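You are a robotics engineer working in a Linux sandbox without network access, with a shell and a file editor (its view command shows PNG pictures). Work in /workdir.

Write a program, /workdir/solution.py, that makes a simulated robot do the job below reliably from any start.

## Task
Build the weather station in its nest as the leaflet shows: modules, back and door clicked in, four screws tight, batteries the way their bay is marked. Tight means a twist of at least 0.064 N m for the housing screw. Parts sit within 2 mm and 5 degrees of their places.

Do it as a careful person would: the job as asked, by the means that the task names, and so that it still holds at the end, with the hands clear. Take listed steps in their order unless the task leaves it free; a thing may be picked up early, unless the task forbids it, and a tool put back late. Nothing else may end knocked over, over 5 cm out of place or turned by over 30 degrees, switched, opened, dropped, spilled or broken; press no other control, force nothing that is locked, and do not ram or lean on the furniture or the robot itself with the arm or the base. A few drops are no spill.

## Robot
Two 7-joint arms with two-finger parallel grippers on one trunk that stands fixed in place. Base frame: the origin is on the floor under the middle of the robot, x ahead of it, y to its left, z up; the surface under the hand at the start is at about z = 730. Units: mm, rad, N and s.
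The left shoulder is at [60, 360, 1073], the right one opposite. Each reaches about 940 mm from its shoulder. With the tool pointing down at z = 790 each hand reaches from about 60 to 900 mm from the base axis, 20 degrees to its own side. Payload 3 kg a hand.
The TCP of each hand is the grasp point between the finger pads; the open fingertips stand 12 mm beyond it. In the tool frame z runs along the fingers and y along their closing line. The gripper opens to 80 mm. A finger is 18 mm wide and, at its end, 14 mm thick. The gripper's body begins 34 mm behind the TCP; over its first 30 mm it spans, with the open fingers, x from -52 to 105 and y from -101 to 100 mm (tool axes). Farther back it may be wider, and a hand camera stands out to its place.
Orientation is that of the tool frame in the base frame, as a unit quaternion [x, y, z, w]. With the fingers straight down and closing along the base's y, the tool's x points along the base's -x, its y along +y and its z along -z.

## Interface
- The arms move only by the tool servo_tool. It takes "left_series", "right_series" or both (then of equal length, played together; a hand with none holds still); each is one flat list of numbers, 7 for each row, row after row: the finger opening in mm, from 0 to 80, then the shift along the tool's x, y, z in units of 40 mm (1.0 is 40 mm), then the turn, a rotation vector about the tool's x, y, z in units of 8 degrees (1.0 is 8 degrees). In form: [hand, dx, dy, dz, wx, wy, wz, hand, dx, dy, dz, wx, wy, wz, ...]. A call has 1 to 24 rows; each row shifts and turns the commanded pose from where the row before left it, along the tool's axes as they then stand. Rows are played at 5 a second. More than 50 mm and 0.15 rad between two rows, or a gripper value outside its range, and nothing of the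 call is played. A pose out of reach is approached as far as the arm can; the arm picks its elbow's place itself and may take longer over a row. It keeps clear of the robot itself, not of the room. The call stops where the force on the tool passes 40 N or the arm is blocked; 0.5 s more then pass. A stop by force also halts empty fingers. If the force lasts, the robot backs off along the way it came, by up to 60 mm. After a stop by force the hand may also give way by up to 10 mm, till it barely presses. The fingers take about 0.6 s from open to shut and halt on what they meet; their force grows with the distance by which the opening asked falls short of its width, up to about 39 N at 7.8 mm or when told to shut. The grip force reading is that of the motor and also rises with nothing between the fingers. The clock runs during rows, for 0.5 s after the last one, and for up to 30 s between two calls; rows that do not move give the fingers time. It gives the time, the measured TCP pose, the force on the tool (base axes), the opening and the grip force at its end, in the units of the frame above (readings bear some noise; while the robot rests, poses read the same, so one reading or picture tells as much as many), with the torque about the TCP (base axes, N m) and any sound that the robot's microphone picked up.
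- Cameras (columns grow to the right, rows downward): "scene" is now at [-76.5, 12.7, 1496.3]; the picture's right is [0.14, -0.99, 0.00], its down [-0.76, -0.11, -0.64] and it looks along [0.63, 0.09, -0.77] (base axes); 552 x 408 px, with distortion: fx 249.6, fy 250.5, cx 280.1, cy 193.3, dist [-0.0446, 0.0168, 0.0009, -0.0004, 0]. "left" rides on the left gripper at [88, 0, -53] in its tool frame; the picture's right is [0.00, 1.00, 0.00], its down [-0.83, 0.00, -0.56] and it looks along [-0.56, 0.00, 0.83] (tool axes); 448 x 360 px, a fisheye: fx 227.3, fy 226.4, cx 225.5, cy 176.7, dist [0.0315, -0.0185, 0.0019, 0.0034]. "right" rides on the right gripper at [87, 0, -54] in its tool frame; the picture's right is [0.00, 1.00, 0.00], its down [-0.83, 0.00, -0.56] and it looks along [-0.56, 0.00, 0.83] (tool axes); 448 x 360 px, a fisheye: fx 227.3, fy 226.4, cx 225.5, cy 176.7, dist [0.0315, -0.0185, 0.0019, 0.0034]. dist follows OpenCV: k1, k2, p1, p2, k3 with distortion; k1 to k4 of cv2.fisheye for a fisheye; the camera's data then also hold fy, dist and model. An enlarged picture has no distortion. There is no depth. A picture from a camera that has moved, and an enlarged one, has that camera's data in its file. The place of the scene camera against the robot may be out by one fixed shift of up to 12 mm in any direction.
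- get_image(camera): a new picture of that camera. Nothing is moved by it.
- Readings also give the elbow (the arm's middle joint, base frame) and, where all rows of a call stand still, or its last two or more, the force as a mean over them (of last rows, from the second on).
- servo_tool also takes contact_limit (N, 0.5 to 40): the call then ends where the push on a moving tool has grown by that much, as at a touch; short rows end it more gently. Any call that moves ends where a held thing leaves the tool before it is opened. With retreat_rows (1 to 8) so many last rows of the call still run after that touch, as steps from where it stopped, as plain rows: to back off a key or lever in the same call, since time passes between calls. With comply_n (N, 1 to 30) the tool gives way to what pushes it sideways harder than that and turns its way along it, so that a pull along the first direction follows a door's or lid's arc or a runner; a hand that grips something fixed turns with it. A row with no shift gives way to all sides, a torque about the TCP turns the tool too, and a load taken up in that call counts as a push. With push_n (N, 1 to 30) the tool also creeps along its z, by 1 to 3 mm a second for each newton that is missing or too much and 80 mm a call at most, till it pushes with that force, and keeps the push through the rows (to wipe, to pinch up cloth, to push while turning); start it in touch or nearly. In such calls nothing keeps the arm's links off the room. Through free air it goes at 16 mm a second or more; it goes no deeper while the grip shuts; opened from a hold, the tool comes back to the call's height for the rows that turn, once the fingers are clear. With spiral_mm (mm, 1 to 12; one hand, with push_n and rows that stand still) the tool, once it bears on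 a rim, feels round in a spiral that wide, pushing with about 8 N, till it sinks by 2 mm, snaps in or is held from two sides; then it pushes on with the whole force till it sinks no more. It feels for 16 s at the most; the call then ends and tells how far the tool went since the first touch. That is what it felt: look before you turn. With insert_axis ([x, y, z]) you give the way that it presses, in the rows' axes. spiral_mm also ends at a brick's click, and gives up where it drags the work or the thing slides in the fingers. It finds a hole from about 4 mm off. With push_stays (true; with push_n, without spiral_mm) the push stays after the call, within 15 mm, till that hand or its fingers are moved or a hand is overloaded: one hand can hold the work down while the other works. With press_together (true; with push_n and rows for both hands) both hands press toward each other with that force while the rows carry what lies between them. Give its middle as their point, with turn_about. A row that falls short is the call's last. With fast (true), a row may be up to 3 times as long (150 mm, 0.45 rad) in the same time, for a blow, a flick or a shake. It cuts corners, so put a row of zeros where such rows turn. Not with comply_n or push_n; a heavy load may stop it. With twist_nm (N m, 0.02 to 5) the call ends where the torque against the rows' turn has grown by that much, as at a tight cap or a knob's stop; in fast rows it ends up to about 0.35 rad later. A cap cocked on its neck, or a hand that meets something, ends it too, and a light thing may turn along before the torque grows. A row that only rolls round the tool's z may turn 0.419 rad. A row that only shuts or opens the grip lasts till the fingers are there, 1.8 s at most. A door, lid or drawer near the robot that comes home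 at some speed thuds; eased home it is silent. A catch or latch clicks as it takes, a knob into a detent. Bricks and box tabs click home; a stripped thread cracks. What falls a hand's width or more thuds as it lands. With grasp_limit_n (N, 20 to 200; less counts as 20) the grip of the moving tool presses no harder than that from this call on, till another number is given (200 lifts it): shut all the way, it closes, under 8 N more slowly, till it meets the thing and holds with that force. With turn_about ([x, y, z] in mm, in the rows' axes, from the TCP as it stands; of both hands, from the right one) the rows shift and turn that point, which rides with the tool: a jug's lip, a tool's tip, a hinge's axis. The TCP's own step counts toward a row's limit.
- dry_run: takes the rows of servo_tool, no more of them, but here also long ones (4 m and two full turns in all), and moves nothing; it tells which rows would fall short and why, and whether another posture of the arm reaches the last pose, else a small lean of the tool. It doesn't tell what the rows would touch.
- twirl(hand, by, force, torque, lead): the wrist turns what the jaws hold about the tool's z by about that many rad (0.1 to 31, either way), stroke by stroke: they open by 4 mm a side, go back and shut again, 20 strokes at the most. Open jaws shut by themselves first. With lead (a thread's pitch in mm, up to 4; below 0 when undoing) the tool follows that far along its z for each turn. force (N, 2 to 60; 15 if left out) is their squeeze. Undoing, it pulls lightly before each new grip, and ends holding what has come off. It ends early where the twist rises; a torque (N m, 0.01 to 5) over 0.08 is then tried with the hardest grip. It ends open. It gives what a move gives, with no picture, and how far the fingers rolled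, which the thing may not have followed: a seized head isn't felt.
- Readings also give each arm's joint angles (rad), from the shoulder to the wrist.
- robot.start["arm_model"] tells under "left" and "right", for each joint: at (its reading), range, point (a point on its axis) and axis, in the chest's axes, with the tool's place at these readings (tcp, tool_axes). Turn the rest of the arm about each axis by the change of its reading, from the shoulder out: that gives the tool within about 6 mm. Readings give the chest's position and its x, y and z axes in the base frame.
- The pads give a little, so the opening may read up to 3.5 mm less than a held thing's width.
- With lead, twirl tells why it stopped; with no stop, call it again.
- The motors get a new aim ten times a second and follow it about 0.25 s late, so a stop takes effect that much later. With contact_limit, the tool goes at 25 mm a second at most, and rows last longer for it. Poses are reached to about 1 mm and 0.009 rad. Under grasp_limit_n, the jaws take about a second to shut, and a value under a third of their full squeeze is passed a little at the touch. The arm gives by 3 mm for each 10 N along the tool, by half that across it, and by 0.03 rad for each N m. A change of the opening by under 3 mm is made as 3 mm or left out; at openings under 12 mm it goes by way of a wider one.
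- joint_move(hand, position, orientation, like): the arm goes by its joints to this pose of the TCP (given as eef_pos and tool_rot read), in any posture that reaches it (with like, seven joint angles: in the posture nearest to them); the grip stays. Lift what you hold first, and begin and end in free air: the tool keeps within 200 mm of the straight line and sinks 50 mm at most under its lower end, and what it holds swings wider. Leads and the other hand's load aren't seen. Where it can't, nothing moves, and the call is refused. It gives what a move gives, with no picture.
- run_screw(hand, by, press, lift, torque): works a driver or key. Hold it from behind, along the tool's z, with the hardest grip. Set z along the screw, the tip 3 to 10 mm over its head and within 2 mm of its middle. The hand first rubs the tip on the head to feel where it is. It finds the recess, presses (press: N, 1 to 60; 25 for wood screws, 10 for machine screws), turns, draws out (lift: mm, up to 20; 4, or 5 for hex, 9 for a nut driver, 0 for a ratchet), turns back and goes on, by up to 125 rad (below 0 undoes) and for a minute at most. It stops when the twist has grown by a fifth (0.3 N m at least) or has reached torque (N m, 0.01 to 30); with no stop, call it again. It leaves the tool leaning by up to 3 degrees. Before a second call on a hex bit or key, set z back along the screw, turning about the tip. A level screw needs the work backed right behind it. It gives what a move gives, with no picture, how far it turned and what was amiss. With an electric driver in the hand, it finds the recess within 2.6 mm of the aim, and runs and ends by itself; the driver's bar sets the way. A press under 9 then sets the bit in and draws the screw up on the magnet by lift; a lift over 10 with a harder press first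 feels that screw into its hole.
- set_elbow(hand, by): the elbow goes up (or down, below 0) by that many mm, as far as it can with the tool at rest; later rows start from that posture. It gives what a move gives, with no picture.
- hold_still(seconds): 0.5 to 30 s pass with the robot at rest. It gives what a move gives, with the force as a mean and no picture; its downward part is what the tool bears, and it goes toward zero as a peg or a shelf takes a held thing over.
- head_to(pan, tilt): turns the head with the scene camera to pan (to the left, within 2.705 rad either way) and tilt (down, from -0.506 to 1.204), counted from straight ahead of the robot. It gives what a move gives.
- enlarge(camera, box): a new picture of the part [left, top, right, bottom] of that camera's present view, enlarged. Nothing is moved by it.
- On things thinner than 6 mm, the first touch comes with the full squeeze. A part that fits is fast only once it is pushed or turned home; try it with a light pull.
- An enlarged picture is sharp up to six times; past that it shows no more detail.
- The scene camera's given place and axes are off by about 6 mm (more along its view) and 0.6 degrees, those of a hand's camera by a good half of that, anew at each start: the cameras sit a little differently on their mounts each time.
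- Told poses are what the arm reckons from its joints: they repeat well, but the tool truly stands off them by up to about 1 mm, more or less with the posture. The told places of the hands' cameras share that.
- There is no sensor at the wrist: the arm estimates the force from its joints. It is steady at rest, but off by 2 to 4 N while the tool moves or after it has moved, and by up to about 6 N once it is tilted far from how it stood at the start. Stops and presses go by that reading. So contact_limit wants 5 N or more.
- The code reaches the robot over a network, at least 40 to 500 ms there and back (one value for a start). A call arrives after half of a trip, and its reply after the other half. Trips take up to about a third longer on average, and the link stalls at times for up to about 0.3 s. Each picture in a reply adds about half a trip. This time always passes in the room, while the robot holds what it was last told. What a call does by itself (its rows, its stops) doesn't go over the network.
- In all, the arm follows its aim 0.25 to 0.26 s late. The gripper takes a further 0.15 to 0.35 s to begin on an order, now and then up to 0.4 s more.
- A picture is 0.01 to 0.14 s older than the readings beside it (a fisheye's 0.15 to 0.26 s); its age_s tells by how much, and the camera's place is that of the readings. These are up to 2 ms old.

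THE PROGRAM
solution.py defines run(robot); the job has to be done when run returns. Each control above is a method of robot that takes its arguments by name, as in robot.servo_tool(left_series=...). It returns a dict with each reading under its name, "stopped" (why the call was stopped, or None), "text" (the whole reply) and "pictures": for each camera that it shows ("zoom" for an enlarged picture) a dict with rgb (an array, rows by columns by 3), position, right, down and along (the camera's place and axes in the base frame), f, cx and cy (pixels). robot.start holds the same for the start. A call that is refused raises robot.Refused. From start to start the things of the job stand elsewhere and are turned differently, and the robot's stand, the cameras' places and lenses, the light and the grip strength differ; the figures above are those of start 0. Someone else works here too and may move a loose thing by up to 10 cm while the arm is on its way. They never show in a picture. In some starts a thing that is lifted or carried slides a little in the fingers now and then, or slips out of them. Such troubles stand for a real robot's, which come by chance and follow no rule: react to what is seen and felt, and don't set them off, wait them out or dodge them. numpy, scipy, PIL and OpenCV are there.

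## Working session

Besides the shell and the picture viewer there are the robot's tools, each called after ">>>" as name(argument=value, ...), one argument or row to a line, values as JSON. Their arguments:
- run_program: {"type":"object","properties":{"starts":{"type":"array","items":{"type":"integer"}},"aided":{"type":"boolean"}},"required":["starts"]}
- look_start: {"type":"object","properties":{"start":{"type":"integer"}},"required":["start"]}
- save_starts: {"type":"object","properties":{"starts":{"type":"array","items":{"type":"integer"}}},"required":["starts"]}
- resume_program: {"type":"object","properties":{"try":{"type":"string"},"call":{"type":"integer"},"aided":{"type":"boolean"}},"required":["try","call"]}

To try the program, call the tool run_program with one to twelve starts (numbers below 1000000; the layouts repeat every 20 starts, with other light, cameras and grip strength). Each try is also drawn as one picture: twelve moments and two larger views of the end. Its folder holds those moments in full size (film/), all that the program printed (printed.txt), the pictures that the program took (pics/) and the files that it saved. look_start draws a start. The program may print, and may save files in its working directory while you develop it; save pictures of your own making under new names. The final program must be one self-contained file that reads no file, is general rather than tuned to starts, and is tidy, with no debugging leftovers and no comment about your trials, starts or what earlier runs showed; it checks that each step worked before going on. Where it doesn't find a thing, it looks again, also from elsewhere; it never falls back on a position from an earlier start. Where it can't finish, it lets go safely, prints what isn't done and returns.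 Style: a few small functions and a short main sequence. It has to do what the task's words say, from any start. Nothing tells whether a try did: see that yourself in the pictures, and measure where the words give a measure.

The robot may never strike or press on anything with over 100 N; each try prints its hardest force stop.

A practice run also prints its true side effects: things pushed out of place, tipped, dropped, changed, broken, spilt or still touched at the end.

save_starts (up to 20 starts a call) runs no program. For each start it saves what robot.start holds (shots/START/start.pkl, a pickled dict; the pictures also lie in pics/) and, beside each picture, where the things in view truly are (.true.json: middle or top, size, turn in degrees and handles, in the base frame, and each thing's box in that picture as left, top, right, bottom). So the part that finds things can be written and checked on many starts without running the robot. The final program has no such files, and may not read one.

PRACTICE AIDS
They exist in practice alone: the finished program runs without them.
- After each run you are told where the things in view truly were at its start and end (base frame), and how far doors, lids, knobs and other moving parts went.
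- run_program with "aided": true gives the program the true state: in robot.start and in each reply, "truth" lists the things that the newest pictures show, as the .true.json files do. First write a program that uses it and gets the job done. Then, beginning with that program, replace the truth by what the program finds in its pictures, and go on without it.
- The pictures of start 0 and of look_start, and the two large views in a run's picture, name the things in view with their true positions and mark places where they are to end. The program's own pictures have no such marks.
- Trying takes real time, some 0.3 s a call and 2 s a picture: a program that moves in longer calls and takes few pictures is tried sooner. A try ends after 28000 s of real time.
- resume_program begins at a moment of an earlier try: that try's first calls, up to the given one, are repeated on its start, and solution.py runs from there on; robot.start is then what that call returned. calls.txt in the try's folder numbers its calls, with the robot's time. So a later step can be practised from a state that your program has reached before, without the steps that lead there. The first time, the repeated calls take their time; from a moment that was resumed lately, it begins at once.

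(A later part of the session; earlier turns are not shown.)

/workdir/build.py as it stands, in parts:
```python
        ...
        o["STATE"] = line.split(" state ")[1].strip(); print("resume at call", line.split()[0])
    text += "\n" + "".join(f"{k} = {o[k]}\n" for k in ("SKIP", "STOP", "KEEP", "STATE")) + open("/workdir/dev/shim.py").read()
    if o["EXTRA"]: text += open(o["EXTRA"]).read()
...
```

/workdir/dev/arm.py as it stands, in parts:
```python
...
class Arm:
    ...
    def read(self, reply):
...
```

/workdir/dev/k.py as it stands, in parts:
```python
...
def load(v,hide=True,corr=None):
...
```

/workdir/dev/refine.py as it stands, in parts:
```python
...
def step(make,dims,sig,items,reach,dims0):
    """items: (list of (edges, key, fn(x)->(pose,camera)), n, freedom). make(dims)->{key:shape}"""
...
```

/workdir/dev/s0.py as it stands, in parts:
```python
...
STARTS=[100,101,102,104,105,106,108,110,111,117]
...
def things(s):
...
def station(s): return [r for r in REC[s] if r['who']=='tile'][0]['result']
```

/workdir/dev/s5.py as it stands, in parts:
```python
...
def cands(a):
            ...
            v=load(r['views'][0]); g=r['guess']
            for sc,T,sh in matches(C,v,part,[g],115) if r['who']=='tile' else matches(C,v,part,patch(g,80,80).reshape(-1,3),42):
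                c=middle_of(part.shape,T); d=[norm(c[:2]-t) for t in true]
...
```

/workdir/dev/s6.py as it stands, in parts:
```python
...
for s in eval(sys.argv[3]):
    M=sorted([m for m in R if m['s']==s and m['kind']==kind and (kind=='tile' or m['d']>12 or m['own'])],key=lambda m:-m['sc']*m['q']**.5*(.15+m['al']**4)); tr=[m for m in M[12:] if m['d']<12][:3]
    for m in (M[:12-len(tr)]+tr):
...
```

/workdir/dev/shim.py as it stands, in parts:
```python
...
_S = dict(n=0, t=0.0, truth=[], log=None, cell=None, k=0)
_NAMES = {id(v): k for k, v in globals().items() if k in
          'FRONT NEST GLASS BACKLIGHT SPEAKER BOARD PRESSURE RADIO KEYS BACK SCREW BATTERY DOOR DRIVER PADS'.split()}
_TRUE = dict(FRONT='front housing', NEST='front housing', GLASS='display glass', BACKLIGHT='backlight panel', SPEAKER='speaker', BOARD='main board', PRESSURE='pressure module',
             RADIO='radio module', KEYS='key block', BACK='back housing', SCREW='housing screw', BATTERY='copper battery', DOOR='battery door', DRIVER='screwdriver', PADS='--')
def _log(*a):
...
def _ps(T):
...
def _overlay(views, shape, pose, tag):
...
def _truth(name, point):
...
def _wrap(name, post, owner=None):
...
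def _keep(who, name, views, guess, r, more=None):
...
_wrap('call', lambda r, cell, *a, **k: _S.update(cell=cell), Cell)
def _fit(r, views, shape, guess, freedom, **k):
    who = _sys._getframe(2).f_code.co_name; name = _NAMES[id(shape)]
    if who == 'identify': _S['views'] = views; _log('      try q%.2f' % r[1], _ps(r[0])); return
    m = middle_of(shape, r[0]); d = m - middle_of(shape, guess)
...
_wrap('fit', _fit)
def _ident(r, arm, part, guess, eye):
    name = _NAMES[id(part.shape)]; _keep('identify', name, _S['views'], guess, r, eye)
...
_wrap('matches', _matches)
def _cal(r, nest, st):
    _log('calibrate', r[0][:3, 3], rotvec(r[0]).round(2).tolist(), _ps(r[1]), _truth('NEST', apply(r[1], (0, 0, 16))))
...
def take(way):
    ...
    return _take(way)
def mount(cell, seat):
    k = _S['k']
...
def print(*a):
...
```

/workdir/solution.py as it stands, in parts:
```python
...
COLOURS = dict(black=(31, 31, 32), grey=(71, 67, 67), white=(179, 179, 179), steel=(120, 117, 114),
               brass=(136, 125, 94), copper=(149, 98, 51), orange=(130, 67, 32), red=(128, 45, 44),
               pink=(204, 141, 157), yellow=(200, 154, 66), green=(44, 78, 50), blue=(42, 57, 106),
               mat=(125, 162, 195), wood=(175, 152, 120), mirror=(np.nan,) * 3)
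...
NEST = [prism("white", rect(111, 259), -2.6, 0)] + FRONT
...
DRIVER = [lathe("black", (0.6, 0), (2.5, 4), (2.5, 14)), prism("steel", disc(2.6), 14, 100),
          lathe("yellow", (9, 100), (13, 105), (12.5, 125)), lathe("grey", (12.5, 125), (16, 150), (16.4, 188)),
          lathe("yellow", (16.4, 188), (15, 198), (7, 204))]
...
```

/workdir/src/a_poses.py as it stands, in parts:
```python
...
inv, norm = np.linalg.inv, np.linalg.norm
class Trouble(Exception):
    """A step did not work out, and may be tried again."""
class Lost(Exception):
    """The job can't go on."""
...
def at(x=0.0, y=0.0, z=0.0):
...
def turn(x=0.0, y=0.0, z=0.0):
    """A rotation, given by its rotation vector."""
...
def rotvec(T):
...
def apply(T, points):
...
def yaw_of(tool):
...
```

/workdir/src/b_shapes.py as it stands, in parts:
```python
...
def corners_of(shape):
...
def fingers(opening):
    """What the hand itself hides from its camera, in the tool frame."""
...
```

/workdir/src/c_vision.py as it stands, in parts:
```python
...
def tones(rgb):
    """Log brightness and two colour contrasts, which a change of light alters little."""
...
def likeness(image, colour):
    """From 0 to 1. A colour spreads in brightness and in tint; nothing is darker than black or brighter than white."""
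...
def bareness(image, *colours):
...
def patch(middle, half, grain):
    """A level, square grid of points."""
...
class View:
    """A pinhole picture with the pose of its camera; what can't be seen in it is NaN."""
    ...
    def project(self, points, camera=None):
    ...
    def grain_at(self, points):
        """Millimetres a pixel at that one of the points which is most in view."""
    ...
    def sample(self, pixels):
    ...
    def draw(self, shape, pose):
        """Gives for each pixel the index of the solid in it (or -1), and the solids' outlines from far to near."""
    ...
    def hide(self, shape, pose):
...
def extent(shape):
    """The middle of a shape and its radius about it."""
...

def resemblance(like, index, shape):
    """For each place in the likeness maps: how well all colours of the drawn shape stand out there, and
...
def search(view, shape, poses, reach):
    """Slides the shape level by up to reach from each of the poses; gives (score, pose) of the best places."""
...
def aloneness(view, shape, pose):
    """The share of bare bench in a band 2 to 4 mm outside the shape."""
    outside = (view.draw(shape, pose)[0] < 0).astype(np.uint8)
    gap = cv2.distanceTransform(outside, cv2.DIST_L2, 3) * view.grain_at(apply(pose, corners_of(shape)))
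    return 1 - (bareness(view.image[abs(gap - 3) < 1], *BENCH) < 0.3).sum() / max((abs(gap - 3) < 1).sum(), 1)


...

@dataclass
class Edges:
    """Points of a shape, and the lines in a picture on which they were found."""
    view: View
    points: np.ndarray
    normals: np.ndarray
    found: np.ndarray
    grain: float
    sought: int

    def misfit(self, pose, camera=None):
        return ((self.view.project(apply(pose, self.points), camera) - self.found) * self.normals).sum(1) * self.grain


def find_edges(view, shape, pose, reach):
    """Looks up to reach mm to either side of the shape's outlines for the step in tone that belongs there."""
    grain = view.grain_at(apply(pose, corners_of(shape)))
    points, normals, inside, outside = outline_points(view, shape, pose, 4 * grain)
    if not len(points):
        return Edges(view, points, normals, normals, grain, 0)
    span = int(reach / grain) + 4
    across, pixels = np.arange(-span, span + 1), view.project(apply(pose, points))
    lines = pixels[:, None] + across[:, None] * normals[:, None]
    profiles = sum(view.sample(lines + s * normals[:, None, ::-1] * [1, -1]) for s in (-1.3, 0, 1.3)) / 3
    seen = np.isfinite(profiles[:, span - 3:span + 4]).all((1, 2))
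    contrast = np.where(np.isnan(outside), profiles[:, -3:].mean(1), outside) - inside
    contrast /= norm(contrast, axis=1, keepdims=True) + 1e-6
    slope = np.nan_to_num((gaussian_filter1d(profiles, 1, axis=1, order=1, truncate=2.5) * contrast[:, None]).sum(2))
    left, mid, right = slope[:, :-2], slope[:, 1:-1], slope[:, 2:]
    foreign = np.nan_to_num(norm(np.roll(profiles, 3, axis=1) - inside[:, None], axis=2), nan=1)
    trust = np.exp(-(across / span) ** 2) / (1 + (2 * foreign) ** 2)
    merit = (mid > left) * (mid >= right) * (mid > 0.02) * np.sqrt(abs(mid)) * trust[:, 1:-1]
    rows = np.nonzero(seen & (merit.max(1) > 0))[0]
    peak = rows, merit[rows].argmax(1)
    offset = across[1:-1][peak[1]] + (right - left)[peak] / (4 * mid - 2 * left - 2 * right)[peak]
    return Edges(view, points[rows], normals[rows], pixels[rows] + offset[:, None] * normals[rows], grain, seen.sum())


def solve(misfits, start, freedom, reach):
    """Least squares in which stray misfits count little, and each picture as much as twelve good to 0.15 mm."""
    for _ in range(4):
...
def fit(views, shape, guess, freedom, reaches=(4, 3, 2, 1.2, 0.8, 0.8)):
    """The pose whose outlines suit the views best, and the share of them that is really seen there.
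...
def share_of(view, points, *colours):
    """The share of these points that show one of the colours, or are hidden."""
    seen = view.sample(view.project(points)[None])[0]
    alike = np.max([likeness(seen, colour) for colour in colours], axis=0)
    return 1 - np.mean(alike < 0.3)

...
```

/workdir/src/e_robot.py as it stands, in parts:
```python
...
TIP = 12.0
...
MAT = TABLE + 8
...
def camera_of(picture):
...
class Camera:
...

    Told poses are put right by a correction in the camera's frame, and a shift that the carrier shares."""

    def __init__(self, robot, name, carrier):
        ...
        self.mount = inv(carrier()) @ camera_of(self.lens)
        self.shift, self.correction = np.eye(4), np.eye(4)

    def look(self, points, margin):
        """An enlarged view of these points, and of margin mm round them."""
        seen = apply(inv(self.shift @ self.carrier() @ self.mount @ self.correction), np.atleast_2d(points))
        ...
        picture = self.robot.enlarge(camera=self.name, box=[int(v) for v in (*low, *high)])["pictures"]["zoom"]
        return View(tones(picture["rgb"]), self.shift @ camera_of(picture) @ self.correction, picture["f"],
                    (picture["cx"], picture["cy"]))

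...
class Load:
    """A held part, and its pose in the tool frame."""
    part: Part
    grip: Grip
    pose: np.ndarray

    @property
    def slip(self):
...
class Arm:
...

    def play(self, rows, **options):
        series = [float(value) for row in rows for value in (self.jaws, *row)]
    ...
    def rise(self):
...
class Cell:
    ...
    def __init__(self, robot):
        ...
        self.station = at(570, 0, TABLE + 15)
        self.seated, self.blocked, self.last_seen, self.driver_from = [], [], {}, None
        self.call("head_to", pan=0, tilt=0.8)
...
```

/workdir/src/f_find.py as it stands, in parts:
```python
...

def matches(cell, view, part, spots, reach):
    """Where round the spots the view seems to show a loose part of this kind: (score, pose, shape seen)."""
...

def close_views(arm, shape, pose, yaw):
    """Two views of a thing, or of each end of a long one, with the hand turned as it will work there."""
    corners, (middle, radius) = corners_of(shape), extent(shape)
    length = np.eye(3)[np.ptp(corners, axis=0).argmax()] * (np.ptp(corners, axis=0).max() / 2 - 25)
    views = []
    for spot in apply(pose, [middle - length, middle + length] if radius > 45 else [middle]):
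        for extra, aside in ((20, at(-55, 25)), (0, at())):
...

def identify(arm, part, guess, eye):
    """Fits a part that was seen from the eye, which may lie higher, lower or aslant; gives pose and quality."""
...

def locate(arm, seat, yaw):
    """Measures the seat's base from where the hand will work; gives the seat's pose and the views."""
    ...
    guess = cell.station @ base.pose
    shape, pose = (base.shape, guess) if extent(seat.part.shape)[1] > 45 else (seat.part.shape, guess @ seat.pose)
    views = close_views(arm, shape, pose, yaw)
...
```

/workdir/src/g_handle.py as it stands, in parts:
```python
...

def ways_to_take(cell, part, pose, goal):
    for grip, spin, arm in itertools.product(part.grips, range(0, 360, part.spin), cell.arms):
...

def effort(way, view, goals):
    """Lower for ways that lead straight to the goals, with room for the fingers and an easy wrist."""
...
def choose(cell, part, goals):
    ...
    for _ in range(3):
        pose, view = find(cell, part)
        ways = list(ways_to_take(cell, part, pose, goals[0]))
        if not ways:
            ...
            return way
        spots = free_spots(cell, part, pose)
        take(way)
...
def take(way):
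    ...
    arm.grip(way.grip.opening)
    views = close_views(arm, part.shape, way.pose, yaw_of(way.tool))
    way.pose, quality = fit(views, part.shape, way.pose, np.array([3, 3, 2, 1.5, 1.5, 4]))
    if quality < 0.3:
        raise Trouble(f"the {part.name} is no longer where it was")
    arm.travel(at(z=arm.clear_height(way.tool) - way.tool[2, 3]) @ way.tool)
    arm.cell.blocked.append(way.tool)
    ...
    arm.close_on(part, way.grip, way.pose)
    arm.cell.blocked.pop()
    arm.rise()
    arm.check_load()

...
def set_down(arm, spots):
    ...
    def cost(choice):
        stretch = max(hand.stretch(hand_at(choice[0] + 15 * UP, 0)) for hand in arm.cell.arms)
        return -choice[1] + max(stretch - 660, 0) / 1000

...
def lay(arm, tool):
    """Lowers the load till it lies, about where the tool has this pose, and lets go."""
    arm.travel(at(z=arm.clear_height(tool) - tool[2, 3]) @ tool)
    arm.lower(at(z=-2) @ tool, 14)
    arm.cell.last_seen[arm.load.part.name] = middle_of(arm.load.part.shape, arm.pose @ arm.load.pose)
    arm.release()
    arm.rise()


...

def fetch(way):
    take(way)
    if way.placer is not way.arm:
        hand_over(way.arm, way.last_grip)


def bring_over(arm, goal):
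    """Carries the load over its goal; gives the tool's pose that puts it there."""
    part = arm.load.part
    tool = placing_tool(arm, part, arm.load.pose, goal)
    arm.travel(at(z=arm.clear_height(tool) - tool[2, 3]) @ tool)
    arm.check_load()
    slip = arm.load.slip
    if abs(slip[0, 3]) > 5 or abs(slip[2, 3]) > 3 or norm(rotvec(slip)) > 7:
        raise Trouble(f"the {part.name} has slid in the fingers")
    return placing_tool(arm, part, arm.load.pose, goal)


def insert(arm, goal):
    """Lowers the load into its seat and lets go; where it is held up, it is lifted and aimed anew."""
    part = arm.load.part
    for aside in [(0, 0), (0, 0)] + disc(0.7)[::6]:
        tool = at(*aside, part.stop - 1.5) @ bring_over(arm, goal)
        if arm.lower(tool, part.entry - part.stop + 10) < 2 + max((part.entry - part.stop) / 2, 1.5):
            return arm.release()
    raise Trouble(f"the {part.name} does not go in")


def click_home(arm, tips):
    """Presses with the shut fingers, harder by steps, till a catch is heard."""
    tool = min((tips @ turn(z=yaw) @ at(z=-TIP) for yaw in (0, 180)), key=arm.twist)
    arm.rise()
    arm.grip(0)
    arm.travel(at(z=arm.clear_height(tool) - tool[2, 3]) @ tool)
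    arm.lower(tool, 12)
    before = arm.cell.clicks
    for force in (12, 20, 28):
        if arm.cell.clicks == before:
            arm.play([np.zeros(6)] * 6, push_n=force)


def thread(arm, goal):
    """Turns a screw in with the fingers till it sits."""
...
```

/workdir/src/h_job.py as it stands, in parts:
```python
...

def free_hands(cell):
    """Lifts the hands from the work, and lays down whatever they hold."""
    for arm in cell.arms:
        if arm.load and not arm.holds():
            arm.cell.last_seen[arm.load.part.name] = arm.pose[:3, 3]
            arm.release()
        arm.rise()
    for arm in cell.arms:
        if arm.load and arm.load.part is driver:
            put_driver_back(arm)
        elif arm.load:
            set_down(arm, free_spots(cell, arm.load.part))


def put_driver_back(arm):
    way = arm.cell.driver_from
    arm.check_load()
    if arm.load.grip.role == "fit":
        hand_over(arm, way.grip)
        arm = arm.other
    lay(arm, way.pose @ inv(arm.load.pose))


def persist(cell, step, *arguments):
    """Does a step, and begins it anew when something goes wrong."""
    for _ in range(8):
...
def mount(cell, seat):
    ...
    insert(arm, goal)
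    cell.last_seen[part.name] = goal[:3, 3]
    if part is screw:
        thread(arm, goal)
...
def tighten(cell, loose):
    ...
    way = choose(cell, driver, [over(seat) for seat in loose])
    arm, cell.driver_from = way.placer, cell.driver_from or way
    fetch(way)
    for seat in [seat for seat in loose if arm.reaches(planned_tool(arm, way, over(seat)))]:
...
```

```bash
cd /workdir/dev && sed -i "s/(.15+m\['al'\]\*\*4)/m['al']/" s6.py && python3 s6.py PRESSURE tile "[100,101,102,104,105,106,108,110,111,117]"; python3 -c "
from s0 import *
for s in STARTS: print(s,[((np.array(t['centre'])-station(s)[:3,3]).round().astype(int).tolist(),t['tilt']) for t in things(s) if 'pressure' in t['name']])"
```

```text
100 [([58, -154, -1], 0)]
101 [([175, -271, -8], 90)]
102 [([-144, -417, -8], 90)]
104 [([113, -379, -1], 0)]
105 [([-38, -422, -9], 0)]
106 [([-188, -369, -1], 0)]
108 [([-162, -424, -8], 90)]
110 [([117, -103, -1], 0)]
111 [([-87, -180, -1], 0)]
117 [([-71, -154, -1], 0)]
```

View /workdir/dev/m.png

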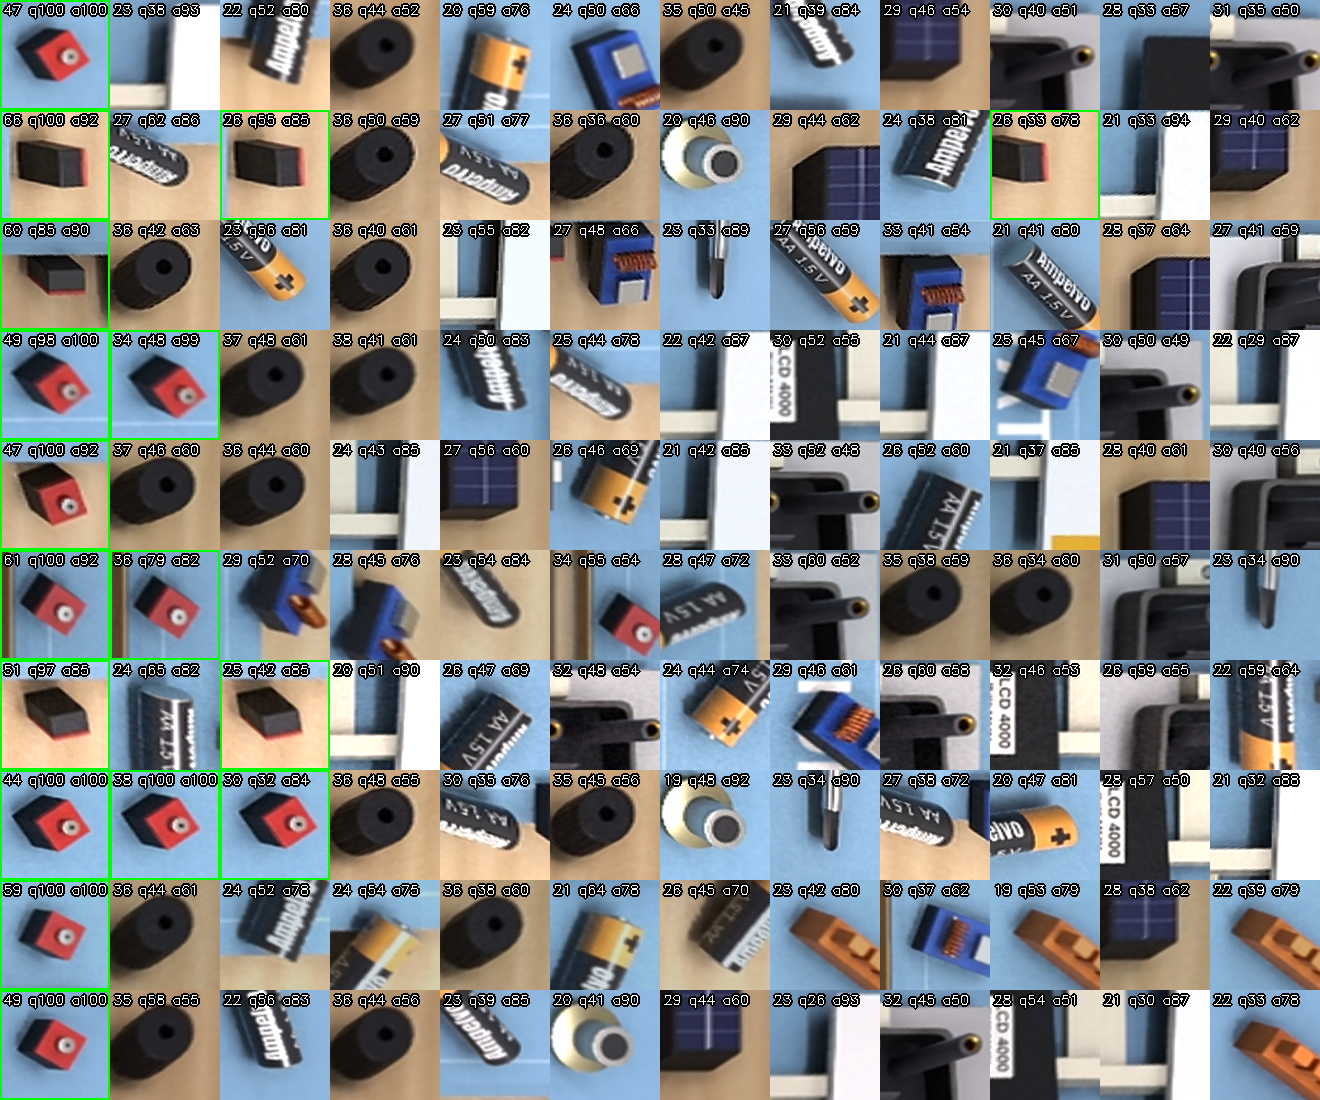

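```bash
cd /workdir && cat > dev/ed.py <<'E'
def sub(f,a,b,n=1):
    f='/workdir/'+f; s=open(f).read(); assert s.count(a)>=1,(f,a); open(f,'w').write(s.replace(a,b) if n==0 else s.replace(a,b,n))
def between(f,a,b,new):
    f='/workdir/'+f; s=open(f).read(); i=s.index(a); j=s.index(b,i+1) if b else len(s); open(f,'w').write(s[:i]+new+s[j:])
E
python3 - <<'E'
import sys; sys.path.insert(0,'dev')
from ed import *
sub('src/c_vision.py','''def resemblance(''','''def is_long(shape):
    return extent(shape)[1] > 45


def resemblance(''')
sub('src/c_vision.py','''    gap = cv2.distanceTransform(outside, cv2.DIST_L2, 3) * view.grain_at(apply(pose, corners_of(shape)))
    return 1 - (bareness(view.image[abs(gap - 3) < 1], *BENCH) < 0.3).sum() / max((abs(gap - 3) < 1).sum(), 1)''',
'''    gap = cv2.distanceTransform(outside, cv2.DIST_L2, 3) * view.grain_at(apply(pose, corners_of(shape)))
    band = view.image[abs(gap - 3) < 1]
    return 1 - (bareness(band, *BENCH) < 0.3).sum() / max(len(band), 1)''')
sub('src/c_vision.py','''    seen = view.sample(view.project(points)[None])[0]
    alike = np.max([likeness(seen, colour) for colour in colours], axis=0)
    return 1 - np.mean(alike < 0.3)''','''    return 1 - np.mean(bareness(view.sample(view.project(points)[None]), *colours) < 0.3)''')
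sub('src/e_robot.py','''    Told poses are put right by a correction in the camera's frame, and a shift that the carrier shares."""''',
'''    Told poses are put right by a correction in the camera's frame, and a shift that the carrier shares.
    Colours are balanced on the blue of the mat."""''')
sub('src/e_robot.py','''        self.shift, self.correction = np.eye(4), np.eye(4)
''','''        self.shift, self.correction = np.eye(4), np.eye(4)
        mat = self.lens["rgb"][likeness(tones(self.lens["rgb"]), "mat") > 0.5]
        self.gain = COLOURS["mat"] / np.median(np.vstack([mat, COLOURS["mat"]]), axis=0)
''')
sub('src/e_robot.py','''        return View(tones(picture["rgb"]), self.shift @ camera_of(picture) @ self.correction, picture["f"],
                    (picture["cx"], picture["cy"]))''','''        return View(tones(picture["rgb"] * self.gain), self.shift @ camera_of(picture) @ self.correction,
                    picture["f"], (picture["cx"], picture["cy"]))''')
sub('src/e_robot.py','''    def play(self''','''    def over(self, tool):
        """That pose, raised to the height at which hand and load clear the work."""
        return at(z=self.clear_height(tool) - tool[2, 3]) @ tool

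    def play(self''')
sub('src/e_robot.py','self.seated, self.blocked, self.last_seen, self.driver_from = [], [], {}, None','self.seated, self.blocked, self.last_seen, self.first_taken = [], [], {}, {}')

between('src/f_find.py','def matches(','def close_views(','''@dataclass
class Sighting:
    """What is seen of a part, where, and how sure that is."""
    shape: list
    pose: np.ndarray
    score: float = 0.0

    @property
    def middle(self):
        return middle_of(self.shape, self.pose)


def likeliest(sightings, count):
    """The best of these that lie apart."""
    best = []
    for new in sorted(sightings, key=lambda sighting: -sighting.score):
        if len(best) < count and all(norm((new.pose - old.pose)[:2, 3]) > 8 or new.shape is not old.shape for old in best):
            best.append(new)
    return best


def sightings(cell, view, part, spots, reach):
    """Where round the spots the view seems to show a loose part of this kind."""
    view.image[view.draw(NEST, cell.station)[0] == 0] = np.nan
    for other, pose in cell.seated:
        if other is part:
            view.hide(part.shape, cell.station @ pose)
    yaws = range(0, 360, 4 if is_long(part.shape) else 10)
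    found = likeliest([Sighting(shape, pose, score) for shape, rest in part.rests or [(part.shape, at())]
                       for spot in spots for score, pose in
                       search(view, shape, [at(*spot[:2], MAT) @ turn(z=yaw) @ rest for yaw in yaws], reach)], 12)
    for seen in found:
        quality = fit([view], seen.shape, seen.pose, np.array([3, 3, 3, 4, 4, 6]), (3, 2, 1.2, 0.8))[1]
        seen.score *= np.sqrt(quality) * aloneness(view, seen.shape, seen.pose)
    return found


def likely_spots(cell, part):
    """Where the part was last, then where the head's camera seems to show it, then all over the bench."""
    if part.name in cell.last_seen:
        yield cell.last_seen[part.name].middle
        del cell.last_seen[part.name]
    cell.park()
    tiles = [apply(cell.station, (x, y, -7)) for y in (0, -220, 220, -440, 440) for x in (-110, 110)]
    half = 115 + extent(part.shape)[1]
    found = [seen for tile in tiles for seen in sightings(cell, cell.head.look(square(tile, half), 0), part, [tile], 115)]
    yield from [seen.middle for seen in likeliest(found, 3)] + tiles


''')
sub('src/f_find.py','''    corners, (middle, radius) = corners_of(shape), extent(shape)
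''','''    corners, middle = corners_of(shape), extent(shape)[0]
''')
sub('src/f_find.py','if radius > 45 else','if is_long(shape) else')
sub('src/f_find.py','if extent(seat.part.shape)[1] > 45 else','if is_long(seat.part.shape) else')
between('src/f_find.py','def identify(','def locate(','''def identify(arm, guess, eye):
    """Looks closely at what was seen from the eye; it may lie higher, lower or aslant."""
    views = close_views(arm, guess.shape, guess.pose, arm.bearing(at(*guess.middle)))
    sight = (guess.middle - eye) / (guess.middle - eye)[2]
    best = Sighting(guess.shape, guess.pose)
    for tilt, dz in itertools.product(((0, 0), (14, 0), (-14, 0), (0, 14), (0, -14)), (0, -8, 8, -4, 4)):
        trial = at(*guess.middle + dz * sight) @ turn(*tilt) @ at(*-guess.middle) @ guess.pose
        pose, quality = fit(views, guess.shape, trial, np.array([5, 5, 3, 3, 3, 8]))
        if quality > best.score + 0.08:
            best = Sighting(guess.shape, pose, quality)
        if best.score > 0.65:
            break
    return best


def find(cell, part):
    """A loose part, and a view of what lies round it."""
    for spot in likely_spots(cell, part):
        arm = min(cell.arms, key=lambda arm: norm(spot - arm.shoulder))
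        hover(arm, spot, arm.bearing(at(*spot)), 90)
        view = arm.look(square(spot, 115 + extent(part.shape)[1]), 0)
        known = [cell.last_seen[part.name]] if part.name in cell.last_seen else []
        for guess in likeliest(known + sightings(cell, view, part, patch(spot, 80, 80).reshape(-1, 3), 42), 3):
            if guess.score > 0.11 and (seen := identify(arm, guess, view.camera[:3, 3])).score > 0.42:
                cell.last_seen[part.name] = Sighting(seen.shape, seen.pose)
                view.hide(seen.shape, seen.pose)
                return seen, view
    raise Lost(f"no {part.name} is to be found")


''')

g='src/g_handle.py'
sub(g,'''    part: Part
    pose: np.ndarray
    grip: Grip
    arm: Arm''','''    part: Part
    shape: list
    pose: np.ndarray
    grip: Grip
    arm: Arm''')
between(g,'def ways_to_take(','def effort(','''def ways_to_take(cell, part, seen, goal):
    for grip, spin, arm in itertools.product(part.grips, range(0, 360, part.spin), cell.arms):
        pose = seen.pose @ turn(z=spin)
        upright = -(pose @ grip.tips)[2, 2]
        ways = [Way(part, seen.shape, pose, grip, arm, pitch) for pitch in (0, 10, -10, 20, -20, 30, -30)]
        way = upright > 0.9 and next((way for way in ways if arm.reaches(way.tool)), None)
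        if way:
            placer = {"fit": arm, "pass": arm.other}.get(grip.role)
            if placer and not way.pitch and upright > 0.99 and placer.reaches(planned_tool(placer, way, goal)):
                way.placer = placer
            yield way


''')
sub(g,'''        pose, view = find(cell, part)
        ways = list(ways_to_take(cell, part, pose, goals[0]))''','''        seen, view = find(cell, part)
        ways = list(ways_to_take(cell, part, seen, goals[0]))''')
sub(g,'spots = free_spots(cell, part, pose)','spots = free_spots(cell, part, seen.pose)')
sub(g,'''    views = close_views(arm, part.shape, way.pose, yaw_of(way.tool))
    way.pose, quality = fit(views, part.shape, way.pose,''','''    views = close_views(arm, way.shape, way.pose, yaw_of(way.tool))
    way.pose, quality = fit(views, way.shape, way.pose,''')
sub(g,'arm.travel(at(z=arm.clear_height(way.tool) - way.tool[2, 3]) @ way.tool)','arm.travel(arm.over(way.tool))')
sub(g,'''    arm.cell.blocked.pop()
''','''    arm.cell.blocked.pop()
    arm.cell.first_taken.setdefault(part.name, way)
''')
sub(g,'arm.travel(at(z=arm.clear_height(tool) - tool[2, 3]) @ tool)','arm.travel(arm.over(tool))',0)
sub(g,'return -choice[1] + max(stretch - 660, 0) / 1000','return -choice[1] + max(stretch - 660, 0) / 10000')
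sub(g,'''    arm.cell.last_seen[arm.load.part.name] = middle_of(arm.load.part.shape, arm.pose @ arm.load.pose)
    arm.release()
    arm.rise()
''','''    let_go(arm)
    arm.rise()


def let_go(arm):
    arm.cell.last_seen[arm.load.part.name] = Sighting(arm.load.part.shape, arm.pose @ arm.load.pose)
    arm.release()
''')
between(g,'def fetch(','def insert(','''def fetch(way):
    take(way)
    if way.placer is not way.arm:
        hand_over(way.arm, way.last_grip)


def put_back(arm):
    """Lays the load down where it lay at first."""
    way = arm.cell.first_taken[arm.load.part.name]
    arm.check_load()
    if arm.load.grip.role != way.grip.role:
        hand_over(arm, way.grip)
        arm = arm.other
    lay(arm, way.pose @ inv(arm.load.pose))


def bring_over(arm, goal):
    """Carries the load over its goal; gives the tool's pose that puts it there.

    The load is checked askew, so that the edges of the housing aren't taken for its own."""
    part = arm.load.part
    tool = placing_tool(arm, part, arm.load.pose, goal)
    arm.travel(arm.over(min((tool @ turn(z=yaw) for yaw in (-15, 15)), key=arm.twist)))
    arm.check_load()
    slip = arm.load.slip
    if abs(slip[0, 3]) > 5 or abs(slip[2, 3]) > 3 or norm(rotvec(slip)) > 7:
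        raise Trouble(f"the {part.name} has slid in the fingers")
    tool = placing_tool(arm, part, arm.load.pose, goal)
    arm.go(arm.over(tool))
    return tool


''')
between(g,'def click_home(','def thread(','''def click_home(arm, tips):
    """Presses a part home with the shut fingers."""
    tool = min((tips @ turn(z=yaw) @ at(z=-TIP) for yaw in (0, 180)), key=arm.twist)
    arm.rise()
    arm.grip(0)
    arm.travel(arm.over(tool))
    arm.lower(tool, 12)
    arm.press()


''')
h='src/h_job.py'
between(h,'def free_hands(','def mount(','''def free_hands(cell):
    """Lifts the hands from the work, and lays down whatever they hold."""
    for arm in cell.arms:
        if arm.load and not arm.holds():
            let_go(arm)
        arm.rise()
    for arm in cell.arms:
        if arm.load and is_long(arm.load.part.shape):
            put_back(arm)
        elif arm.load:
            set_down(arm, free_spots(cell, arm.load.part))


def persist(cell, step, *arguments):
    """Does a step, and begins it anew when something goes wrong."""
    for _ in range(8):
        try:
            free_hands(cell)
            return step(cell, *arguments)
        except Trouble as trouble:
            print(f"Trying again: {trouble}.")
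    raise Lost("it went wrong again and again")


''')
sub(h,'    cell.last_seen[part.name] = goal[:3, 3]\n','    cell.last_seen[part.name] = Sighting(part.shape, goal, score=part is not screw)\n')
sub(h,'    arm, cell.driver_from = way.placer, cell.driver_from or way\n','    arm = way.placer\n')
sub(h,'    put_driver_back(arm)','    put_back(arm)')

s='dev/shim.py'
sub(s,"DOOR DRIVER PADS'.split()","DOOR DRIVER RACKED'.split()")
sub(s,"PADS='--'","RACKED='housing screw'")
sub(s,"    if who == 'identify':","    if who == 'sightings': return\n    if who == 'identify':")
between(s,'def _ident(','def _cal(','''def _ident(r, arm, guess, eye):
    name = _NAMES[id(r.shape)]; _keep('identify', name, _S['views'], guess.pose, (r.pose, r.score), eye)
    _log('  identify', arm.name, name, 's%.2f q%.2f' % (guess.score, r.score), _ps(r.pose), _truth(name, r.middle)); _overlay(_S['views'], r.shape, r.pose, 'identify_' + name)
_wrap('identify', _ident)
def _matches(r, cell, view, part, spot, reach):
    r = likeliest(r, 4); _keep('matches', _NAMES[id(part.shape)], [view], spot, [(m.score, m.pose) for m in r])
    s = ' '.join('%.2f%s' % (m.score, m.middle[:2].round()) for m in r)
    if _sys._getframe(2).f_code.co_name == 'find': _log('  hand matches', s)
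    elif r and r[0].score > .15: _log('     head matches', s)
_wrap('sightings', _matches)
''')
sub(s,"def _fit(r, views, shape, guess, freedom, **k):","def _fit(r, views, shape, guess, freedom, *a, **k):")
sub('dev/s5.py',"for sc,T,sh in matches(C,v,part,[g],115) if r['who']=='tile' else matches(C,v,part,patch(g,80,80).reshape(-1,3),42):","for m in sightings(C,v,part,[g],115) if r['who']=='tile' else sightings(C,v,part,patch(g,80,80).reshape(-1,3),42):\n                sc,T,sh=(m.score,1,1),m.pose,m.shape")
E
python3 build.py dev KEEP=0
```

```text
1413 lines
```

>>> run_program(
  starts=[200,201,202,204,208,213],
  aided=true,
)

```text
start 200: the program ran to its end; ended at 1127 s after 851 calls; force stops 1, the hardest at 131 N; side effects: none; picture: runs/051_start200/film.png
truly, at the start (base frame, mm): display glass middle [466.0, 350.0, 747.0], turned -90.0 degrees; backlight panel middle [550.0, 350.0, 747.0], turned -90.0 degrees; speaker middle [563.0, -278.0, 745.0], turned -109.0 degrees; main board middle [668.0, -195.0, 752.0], turned -90.0 degrees; key block middle [606.0, -220.0, 749.0], turned 24.0 degrees; radio module middle [673.0, -63.0, 745.0], turned -158.0 degrees; pressure module middle [626.0, -79.0, 744.0], turned 35.0 degrees; station back housing middle [668.0, 355.0, 750.0], turned -90.0 degrees; housing screw middle [468.0, 201.0, 750.0], turned -90.0 degrees; housing screw middle [461.0, -21.0, 741.0], turned 53.0 degrees; housing screw middle [472.0, 28.0, 741.0], turned 149.0 degrees; housing screw middle [484.0, -34.0, 741.0], turned 178.0 degrees; battery door middle [483.0, -160.0, 749.0], turned -90.0 degrees; black and copper battery middle [477.0, -90.0, 745.0], turned 124.0 degrees; black and copper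 battery middle [619.0, -320.0, 745.0], turned 78.0 degrees; circuit board rest middle [668.0, -195.0, 742.0], turned -90.0 degrees
truly, at the end (base frame, mm): display glass middle [568.0, 91.0, 750.0], turned -90.0 degrees; backlight panel middle [569.0, 91.0, 753.0], turned -90.0 degrees; speaker middle [569.0, -21.0, 756.0], turned -171.0 degrees; main board middle [569.0, 72.0, 763.0], turned -90.0 degrees; key block middle [568.0, 74.0, 770.0], turned 90.0 degrees; radio module middle [569.0, 44.0, 766.0], turned -90.0 degrees; pressure module middle [569.0, 16.0, 765.0], turned 0.0 degrees; station back housing middle [569.0, 73.0, 771.0], turned -89.0 degrees; housing screw middle [461.0, -20.0, 741.0], turned 108.0 degrees; housing screw middle [471.0, 28.0, 741.0], turned -156.0 degrees; housing screw middle [484.0, -34.0, 741.0], turned -127.0 degrees; battery door middle [483.0, -160.0, 749.0], turned -90.0 degrees; black and copper battery middle [477.0, -90.0, 745.0], turned 124.0 degrees; black and copper battery middle [619.0, -320.0, 745.0], turned 78.0 degrees; glass rest middle [508.0, 350.0, 742.0], turned -90.0 degrees; shield roof middle [645.0, 548.0, 738.0], turned -90.0 degrees
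#658 k7 Trying again: the station is not where it was.
#676 k7 Trying again: the station is not where it was.
#694 k7 Trying again: the station is not where it was.
#738 k7 Trying again: the left hand was stopped: stopped in row 6 (left hand): the force on the tool passed its limit at 131 N (the readings are from after the stop); the commanded pose is now the measured one.
#767 k7 Trying again: the station is not where it was.
#785 k7 Trying again: the station is not where it was.
#803 k7 Trying again: the station is not where it was.
#850 k7 Trying again: the station is not where it was.
#850 k7 Stopped, because it went wrong again and again. Not done: the inner parts and the back; the screws; the batteries and the door.
#851 k7 real 1236 s, cpu 97 s, sim 1127 s

start 201: the program ran to its end; ended at 1051 s after 830 calls; force stops 0; side effects: none; picture: runs/051_start201/film.png
truly, at the start (base frame, mm): display glass middle [516.0, 350.0, 747.0], turned -90.0 degrees; backlight panel middle [600.0, 350.0, 747.0], turned -90.0 degrees; speaker middle [590.0, -265.0, 745.0], turned 125.0 degrees; main board middle [718.0, -195.0, 752.0], turned -90.0 degrees; key block middle [623.0, -225.0, 749.0], turned -90.0 degrees; radio module middle [516.0, -68.0, 745.0], turned 117.0 degrees; pressure module middle [794.0, -195.0, 737.0], turned 163.0 degrees; station back housing middle [718.0, 355.0, 750.0], turned -90.0 degrees; battery door middle [533.0, -160.0, 749.0], turned -90.0 degrees; black and copper battery middle [603.0, -329.0, 745.0], turned 155.0 degrees; black and copper battery middle [725.0, -62.0, 745.0], turned 65.0 degrees; battery cradle middle [523.0, -265.0, 742.0], turned -90.0 degrees; cover rest middle [533.0, -160.0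, 742.0], turned -90.0 degrees; screw rack middle [518.0, 150.0, 743.0], turned 0.0 degrees; station front housing middle [618.0, 75.0, 761.0], turned -90.0 degrees; assembly nest middle [618.0, 75.0, 746.0], turned -90.0 degrees
truly, at the end (base frame, mm): display glass middle [618.0, 90.0, 750.0], turned -90.0 degrees; backlight panel middle [619.0, 89.0, 753.0], turned -90.0 degrees; speaker middle [618.0, -23.0, 756.0], turned 68.0 degrees; main board middle [619.0, 71.0, 763.0], turned -90.0 degrees; key block middle [618.0, 72.0, 770.0], turned -90.0 degrees; radio module middle [619.0, 43.0, 766.0], turned -89.0 degrees; pressure module middle [619.0, 15.0, 765.0], turned -89.0 degrees; station back housing middle [618.0, 75.0, 768.0], turned -90.0 degrees; battery door middle [533.0, -160.0, 749.0], turned -90.0 degrees; black and copper battery middle [603.0, -329.0, 745.0], turned 155.0 degrees; black and copper battery middle [725.0, -62.0, 745.0], turned 65.0 degrees; glass rest middle [558.0, 350.0, 742.0], turned -90.0 degrees; battery cradle middle [523.0, -265.0, 742.0], turned -90.0 degrees; shield roof middle [695.0, 548.0, 738.0], turned -90.0 degrees; blue plug middle [674.0, -400.0, 736.0], turned 0.0 degrees; spacer middle [684.0, 650.0, 743.0], turned -90.0 degrees
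#507 k6 Trying again: the fingers have no room at the pressure module.
#703 k7 Trying again: the station is not where it was.
#721 k7 Trying again: the station is not where it was.
#739 k7 Trying again: the station is not where it was.
#757 k7 Trying again: the station is not where it was.
#775 k7 Trying again: the station is not where it was.
#793 k7 Trying again: the station is not where it was.
#811 k7 Trying again: the station is not where it was.
#829 k7 Trying again: the station is not where it was.
#829 k7 Stopped, because it went wrong again and again. Not done: the inner parts and the back; the screws; the batteries and the door.
#830 k7 real 1094 s, cpu 66 s, sim 1051 s

start 202: the program ran to its end; ended at 1230 s after 943 calls; force stops 2, the hardest at 40 N; side effects: none; picture: runs/051_start202/film.png
truly, at the start (base frame, mm): display glass middle [416.0, 300.0, 747.0], turned -90.0 degrees; backlight panel middle [500.0, 300.0, 747.0], turned -90.0 degrees; speaker middle [506.0, -340.0, 745.0], turned 28.0 degrees; main board middle [618.0, -245.0, 752.0], turned -90.0 degrees; key block middle [531.0, -260.0, 749.0], turned -80.0 degrees; radio module middle [406.0, -400.0, 741.0], turned 6.0 degrees; pressure module middle [374.0, -392.0, 737.0], turned -179.0 degrees; station back housing middle [670.0, 335.0, 747.0], turned 8.0 degrees; housing screw middle [436.0, -50.0, 741.0], turned 97.0 degrees; housing screw middle [418.0, 117.0, 750.0], turned -90.0 degrees; housing screw middle [442.0, 31.0, 741.0], turned 162.0 degrees; housing screw middle [411.0, -52.0, 741.0], turned -157.0 degrees; battery door middle [433.0, -210.0, 749.0], turned -90.0 degrees; black and copper battery middle [665.0, -108.0, 745.0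], turned 3.0 degrees; black and copper battery middle [355.0, -204.0, 745.0], turned -46.0 degrees; leaflet middle [819.0, -57.0, 863.0], turned -93.0 degrees
truly, at the end (base frame, mm): display glass middle [518.0, 39.0, 750.0], turned -90.0 degrees; backlight panel middle [518.0, 39.0, 753.0], turned -90.0 degrees; speaker middle [519.0, -73.0, 756.0], turned -32.0 degrees; main board middle [519.0, 21.0, 763.0], turned -90.0 degrees; key block middle [519.0, 22.0, 770.0], turned -90.0 degrees; radio module middle [519.0, -7.0, 766.0], turned -89.0 degrees; station back housing middle [519.0, 24.0, 768.0], turned -90.0 degrees; housing screw middle [436.0, -50.0, 741.0], turned 97.0 degrees; housing screw middle [418.0, 117.0, 750.0], turned -90.0 degrees; housing screw middle [442.0, 31.0, 741.0], turned 162.0 degrees; housing screw middle [411.0, -52.0, 741.0], turned -157.0 degrees; battery door middle [433.0, -210.0, 749.0], turned -90.0 degrees; black and copper battery middle [665.0, -108.0, 745.0], turned 3.0 degrees; black and copper battery middle [355.0, -204.0, 745.0], turned -46.0 degrees; battery cradle middle [423.0, -315.0, 742.0], turned -90.0 degrees; blue plug middle [574.0, -450.0, 736.0], turned 0.0 degrees
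#554 k6 Trying again: the right hand was stopped: stopped in row 2 (right hand): the force on the tool passed its limit at 40 N (the readings are from after the stop); the commanded pose is now the measured one.
#576 k6 Trying again: the right hand was stopped: stopped in row 2 (right hand): the force on the tool passed its limit at 40 N (the readings are from after the stop); the commanded pose is now the measured one.
#776 k7 Trying again: the station is not where it was.
#794 k7 Trying again: the station is not where it was.
#820 k7 Trying again: the station is not where it was.
#846 k7 Trying again: the station is not where it was.
#872 k7 Trying again: the station is not where it was.
#890 k7 Trying again: the station is not where it was.
#916 k7 Trying again: the station is not where it was.
#942 k7 Trying again: the station is not where it was.
#942 k7 Stopped, because it went wrong again and again. Not done: the inner parts and the back; the screws; the batteries and the door.
#943 k7 real 1281 s, cpu 96 s, sim 1230 s

start 204: the program ran to its end; ended at 625 s after 495 calls; force stops 0; side effects: none; picture: runs/051_start204/film.png
truly, at the start (base frame, mm): display glass middle [566.0, 250.0, 747.0], turned -90.0 degrees; backlight panel middle [650.0, 250.0, 747.0], turned -90.0 degrees; speaker middle [673.0, -385.0, 745.0], turned -90.0 degrees; main board middle [768.0, -295.0, 752.0], turned -90.0 degrees; key block middle [644.0, -337.0, 749.0], turned -179.0 degrees; radio module middle [799.0, -1.0, 745.0], turned -24.0 degrees; pressure module middle [781.0, -404.0, 744.0], turned 37.0 degrees; station back housing middle [768.0, 255.0, 750.0], turned -90.0 degrees; housing screw middle [575.0, -119.0, 741.0], turned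 160.0 degrees; housing screw middle [556.0, -32.0, 741.0], turned -139.0 degrees; housing screw middle [571.0, -85.0, 741.0], turned 108.0 degrees; housing screw middle [554.0, -55.0, 741.0], turned 147.0 degrees; battery door middle [583.0, -260.0, 749.0], turned -90.0 degrees; black and copper battery middle [706.0, -259.0, 745.0], turned 107.0 degrees; black and copper battery middle [584.0, -423.0, 745.0], turned 148.0 degrees; screw rack middle [568.0, 50.0, 743.0], turned 0.0 degrees
truly, at the end (base frame, mm): display glass middle [668.0, -11.0, 750.0], turned -90.0 degrees; backlight panel middle [667.0, -10.0, 753.0], turned -90.0 degrees; speaker middle [667.0, -122.0, 756.0], turned 169.0 degrees; main board middle [667.0, -28.0, 763.0], turned -90.0 degrees; key block middle [667.0, -26.0, 770.0], turned -90.0 degrees; radio module middle [515.0, 16.0, 747.0], turned 31.0 degrees; pressure module middle [781.0, -404.0, 744.0], turned 37.0 degrees; station back housing middle [768.0, 255.0, 750.0], turned -90.0 degrees; housing screw middle [575.0, -119.0, 741.0], turned 160.0 degrees; housing screw middle [556.0, -32.0, 741.0], turned -139.0 degrees; housing screw middle [571.0, -85.0, 741.0], turned 108.0 degrees; housing screw middle [554.0, -55.0, 741.0], turned 147.0 degrees; battery door middle [583.0, -260.0, 749.0], turned -90.0 degrees; black and copper battery middle [706.0, -259.0, 745.0], turned 107.0 degrees; black and copper battery middle [584.0, -423.0, 745.0], turned 148.0 degrees; battery cradle middle [573.0, -365.0, 742.0], turned -90.0 degrees
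#439 k5 Trying again: the left hand fell short of its aim.
#446 k5 Trying again: the left hand fell short of its aim.
#450 k5 Trying again: the left hand was stopped: stopped in row 13 (left hand): the held thing left the tool; the commanded pose is now the measured one.
#494 k5 Stopped, because no radio module is to be found. Not done: the inner parts and the back; the screws; the batteries and the door.
#495 k5 real 632 s, cpu 36 s, sim 625 s

start 208: the program ran to its end; ended at 1489 s after 952 calls; force stops 0; side effects: none; picture: runs/051_start208/film.png
truly, at the start (base frame, mm): display glass middle [566.0, 200.0, 747.0], turned -90.0 degrees; backlight panel middle [650.0, 200.0, 747.0], turned -90.0 degrees; speaker middle [702.0, -443.0, 745.0], turned -71.0 degrees; main board middle [768.0, -345.0, 752.0], turned -90.0 degrees; key block middle [644.0, -380.0, 749.0], turned -76.0 degrees; radio module middle [799.0, -105.0, 745.0], turned 54.0 degrees; pressure module middle [506.0, -499.0, 737.0], turned 100.0 degrees; station back housing middle [768.0, 205.0, 750.0], turned -90.0 degrees; battery door middle [583.0, -310.0, 749.0], turned -90.0 degrees; black and copper battery middle [509.0, -356.0, 745.0], turned -130.0 degrees; black and copper battery middle [711.0, -389.0, 745.0], turned -88.0 degrees; battery cradle middle [573.0, -415.0, 742.0], turned -90.0 degrees; screw rack middle [568.0, 0.0, 743.0], turned 0.0 degrees; cover rest middle [583.0, -310.0, 742.0], turned -90.0 degrees; glass rest middle [608.0, 200.0, 742.0], turned -90.0 degrees; cross screwdriver middle [518.0, -160.0, 753.0], turned -90.0 degrees
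truly, at the end (base frame, mm): display glass middle [668.0, -59.0, 750.0], turned -90.0 degrees; backlight panel middle [668.0, -60.0, 753.0], turned -90.0 degrees; speaker middle [668.0, -171.0, 756.0], turned -122.0 degrees; main board middle [668.0, -77.0, 763.0], turned -90.0 degrees; key block middle [667.0, -76.0, 770.0], turned -90.0 degrees; radio module middle [668.0, -105.0, 766.0], turned -89.0 degrees; pressure module middle [668.0, -133.0, 765.0], turned 89.0 degrees; station back housing middle [668.0, -75.0, 768.0], turned -90.0 degrees; battery door middle [583.0, -310.0, 749.0], turned -90.0 degrees; black and copper battery middle [509.0, -356.0, 745.0], turned -130.0 degrees; black and copper battery middle [711.0, -389.0, 745.0], turned -88.0 degrees; battery cradle middle [573.0, -415.0, 742.0], turned -90.0 degrees; cover rest middle [583.0, -310.0, 742.0], turned -90.0 degrees; blue plug middle [724.0, -550.0, 736.0], turned 0.0 degrees; spacer middle [734.0, 500.0, 743.0], turned -90.0 degrees; shield roof middle [745.0, 398.0, 738.0], turned -90.0 degrees
#581 k6 Trying again: the fingers have no room at the pressure module.
#610 k6 Trying again: the right hand fell short of its aim.
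#784 k7 Trying again: the station is not where it was.
#803 k7 Trying again: the station is not where it was.
#829 k7 Trying again: the station is not where it was.
#855 k7 Trying again: the station is not where it was.
#873 k7 Trying again: the station is not where it was.
#907 k7 Trying again: the station is not where it was.
#933 k7 Trying again: the station is not where it was.
#951 k7 Trying again: the station is not where it was.
#951 k7 Stopped, because it went wrong again and again. Not done: the inner parts and the back; the screws; the batteries and the door.
#952 k7 real 1443 s, cpu 84 s, sim 1489 s

start 213: the program ran to its end; ended at 659 s after 518 calls; force stops 0; side effects: none; picture: runs/051_start213/film.png
truly, at the start (base frame, mm): display glass middle [466.0, 400.0, 747.0], turned -90.0 degrees; backlight panel middle [550.0, 400.0, 747.0], turned -90.0 degrees; speaker middle [564.0, -251.0, 745.0], turned 79.0 degrees; main board middle [668.0, -145.0, 752.0], turned -90.0 degrees; key block middle [547.0, -175.0, 749.0], turned 135.0 degrees; radio module middle [519.0, -297.0, 742.0], turned 132.0 degrees; pressure module middle [396.0, -207.0, 744.0], turned 173.0 degrees; station back housing middle [668.0, 405.0, 750.0], turned -90.0 degrees; housing screw middle [468.0, 251.0, 750.0], turned -90.0 degrees; housing screw middle [484.0, 103.0, 741.0], turned -123.0 degrees; housing screw middle [477.0, 59.0, 741.0], turned -79.0 degrees; housing screw middle [468.0, 149.0, 750.0], turned -90.0 degrees; battery door middle [483.0, -110.0, 749.0], turned -90.0 degrees; black and copper battery middle [415.0, -147.0, 745.0], turned 102.0 degrees; black and copper battery middle [594.0, -126.0, 745.0], turned 161.0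 degrees; screw rack middle [468.0, 200.0, 743.0], turned 0.0 degrees
truly, at the end (base frame, mm): display glass middle [568.0, 140.0, 750.0], turned -90.0 degrees; backlight panel middle [568.0, 140.0, 753.0], turned -90.0 degrees; speaker middle [568.0, 29.0, 756.0], turned 32.0 degrees; main board middle [568.0, 121.0, 763.0], turned -90.0 degrees; key block middle [568.0, 122.0, 770.0], turned 90.0 degrees; radio module middle [552.0, -305.0, 736.0], turned -149.0 degrees; pressure module middle [396.0, -207.0, 744.0], turned 173.0 degrees; station back housing middle [668.0, 405.0, 750.0], turned -90.0 degrees; housing screw middle [484.0, 103.0, 741.0], turned -123.0 degrees; housing screw middle [477.0, 59.0, 741.0], turned -79.0 degrees; battery door middle [483.0, -110.0, 749.0], turned -90.0 degrees; black and copper battery middle [415.0, -147.0, 745.0], turned 102.0 degrees; black and copper battery middle [594.0, -126.0, 745.0], turned 161.0 degrees; glass rest middle [508.0, 400.0, 742.0], turned -90.0 degrees; shield roof middle [645.0, 598.0, 738.0], turned -90.0 degrees; blue plug middle [624.0, -350.0, 736.0], turned 0.0 degrees
#448 k5 Trying again: the right hand was stopped: stopped in row 4 (right hand): the held thing left the tool; the commanded pose is now the measured one.
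#517 k5 Stopped, because no radio module is to be found. Not done: the inner parts and the back; the screws; the batteries and the door.
#518 k5 real 668 s, cpu 42 s, sim 659 s
```

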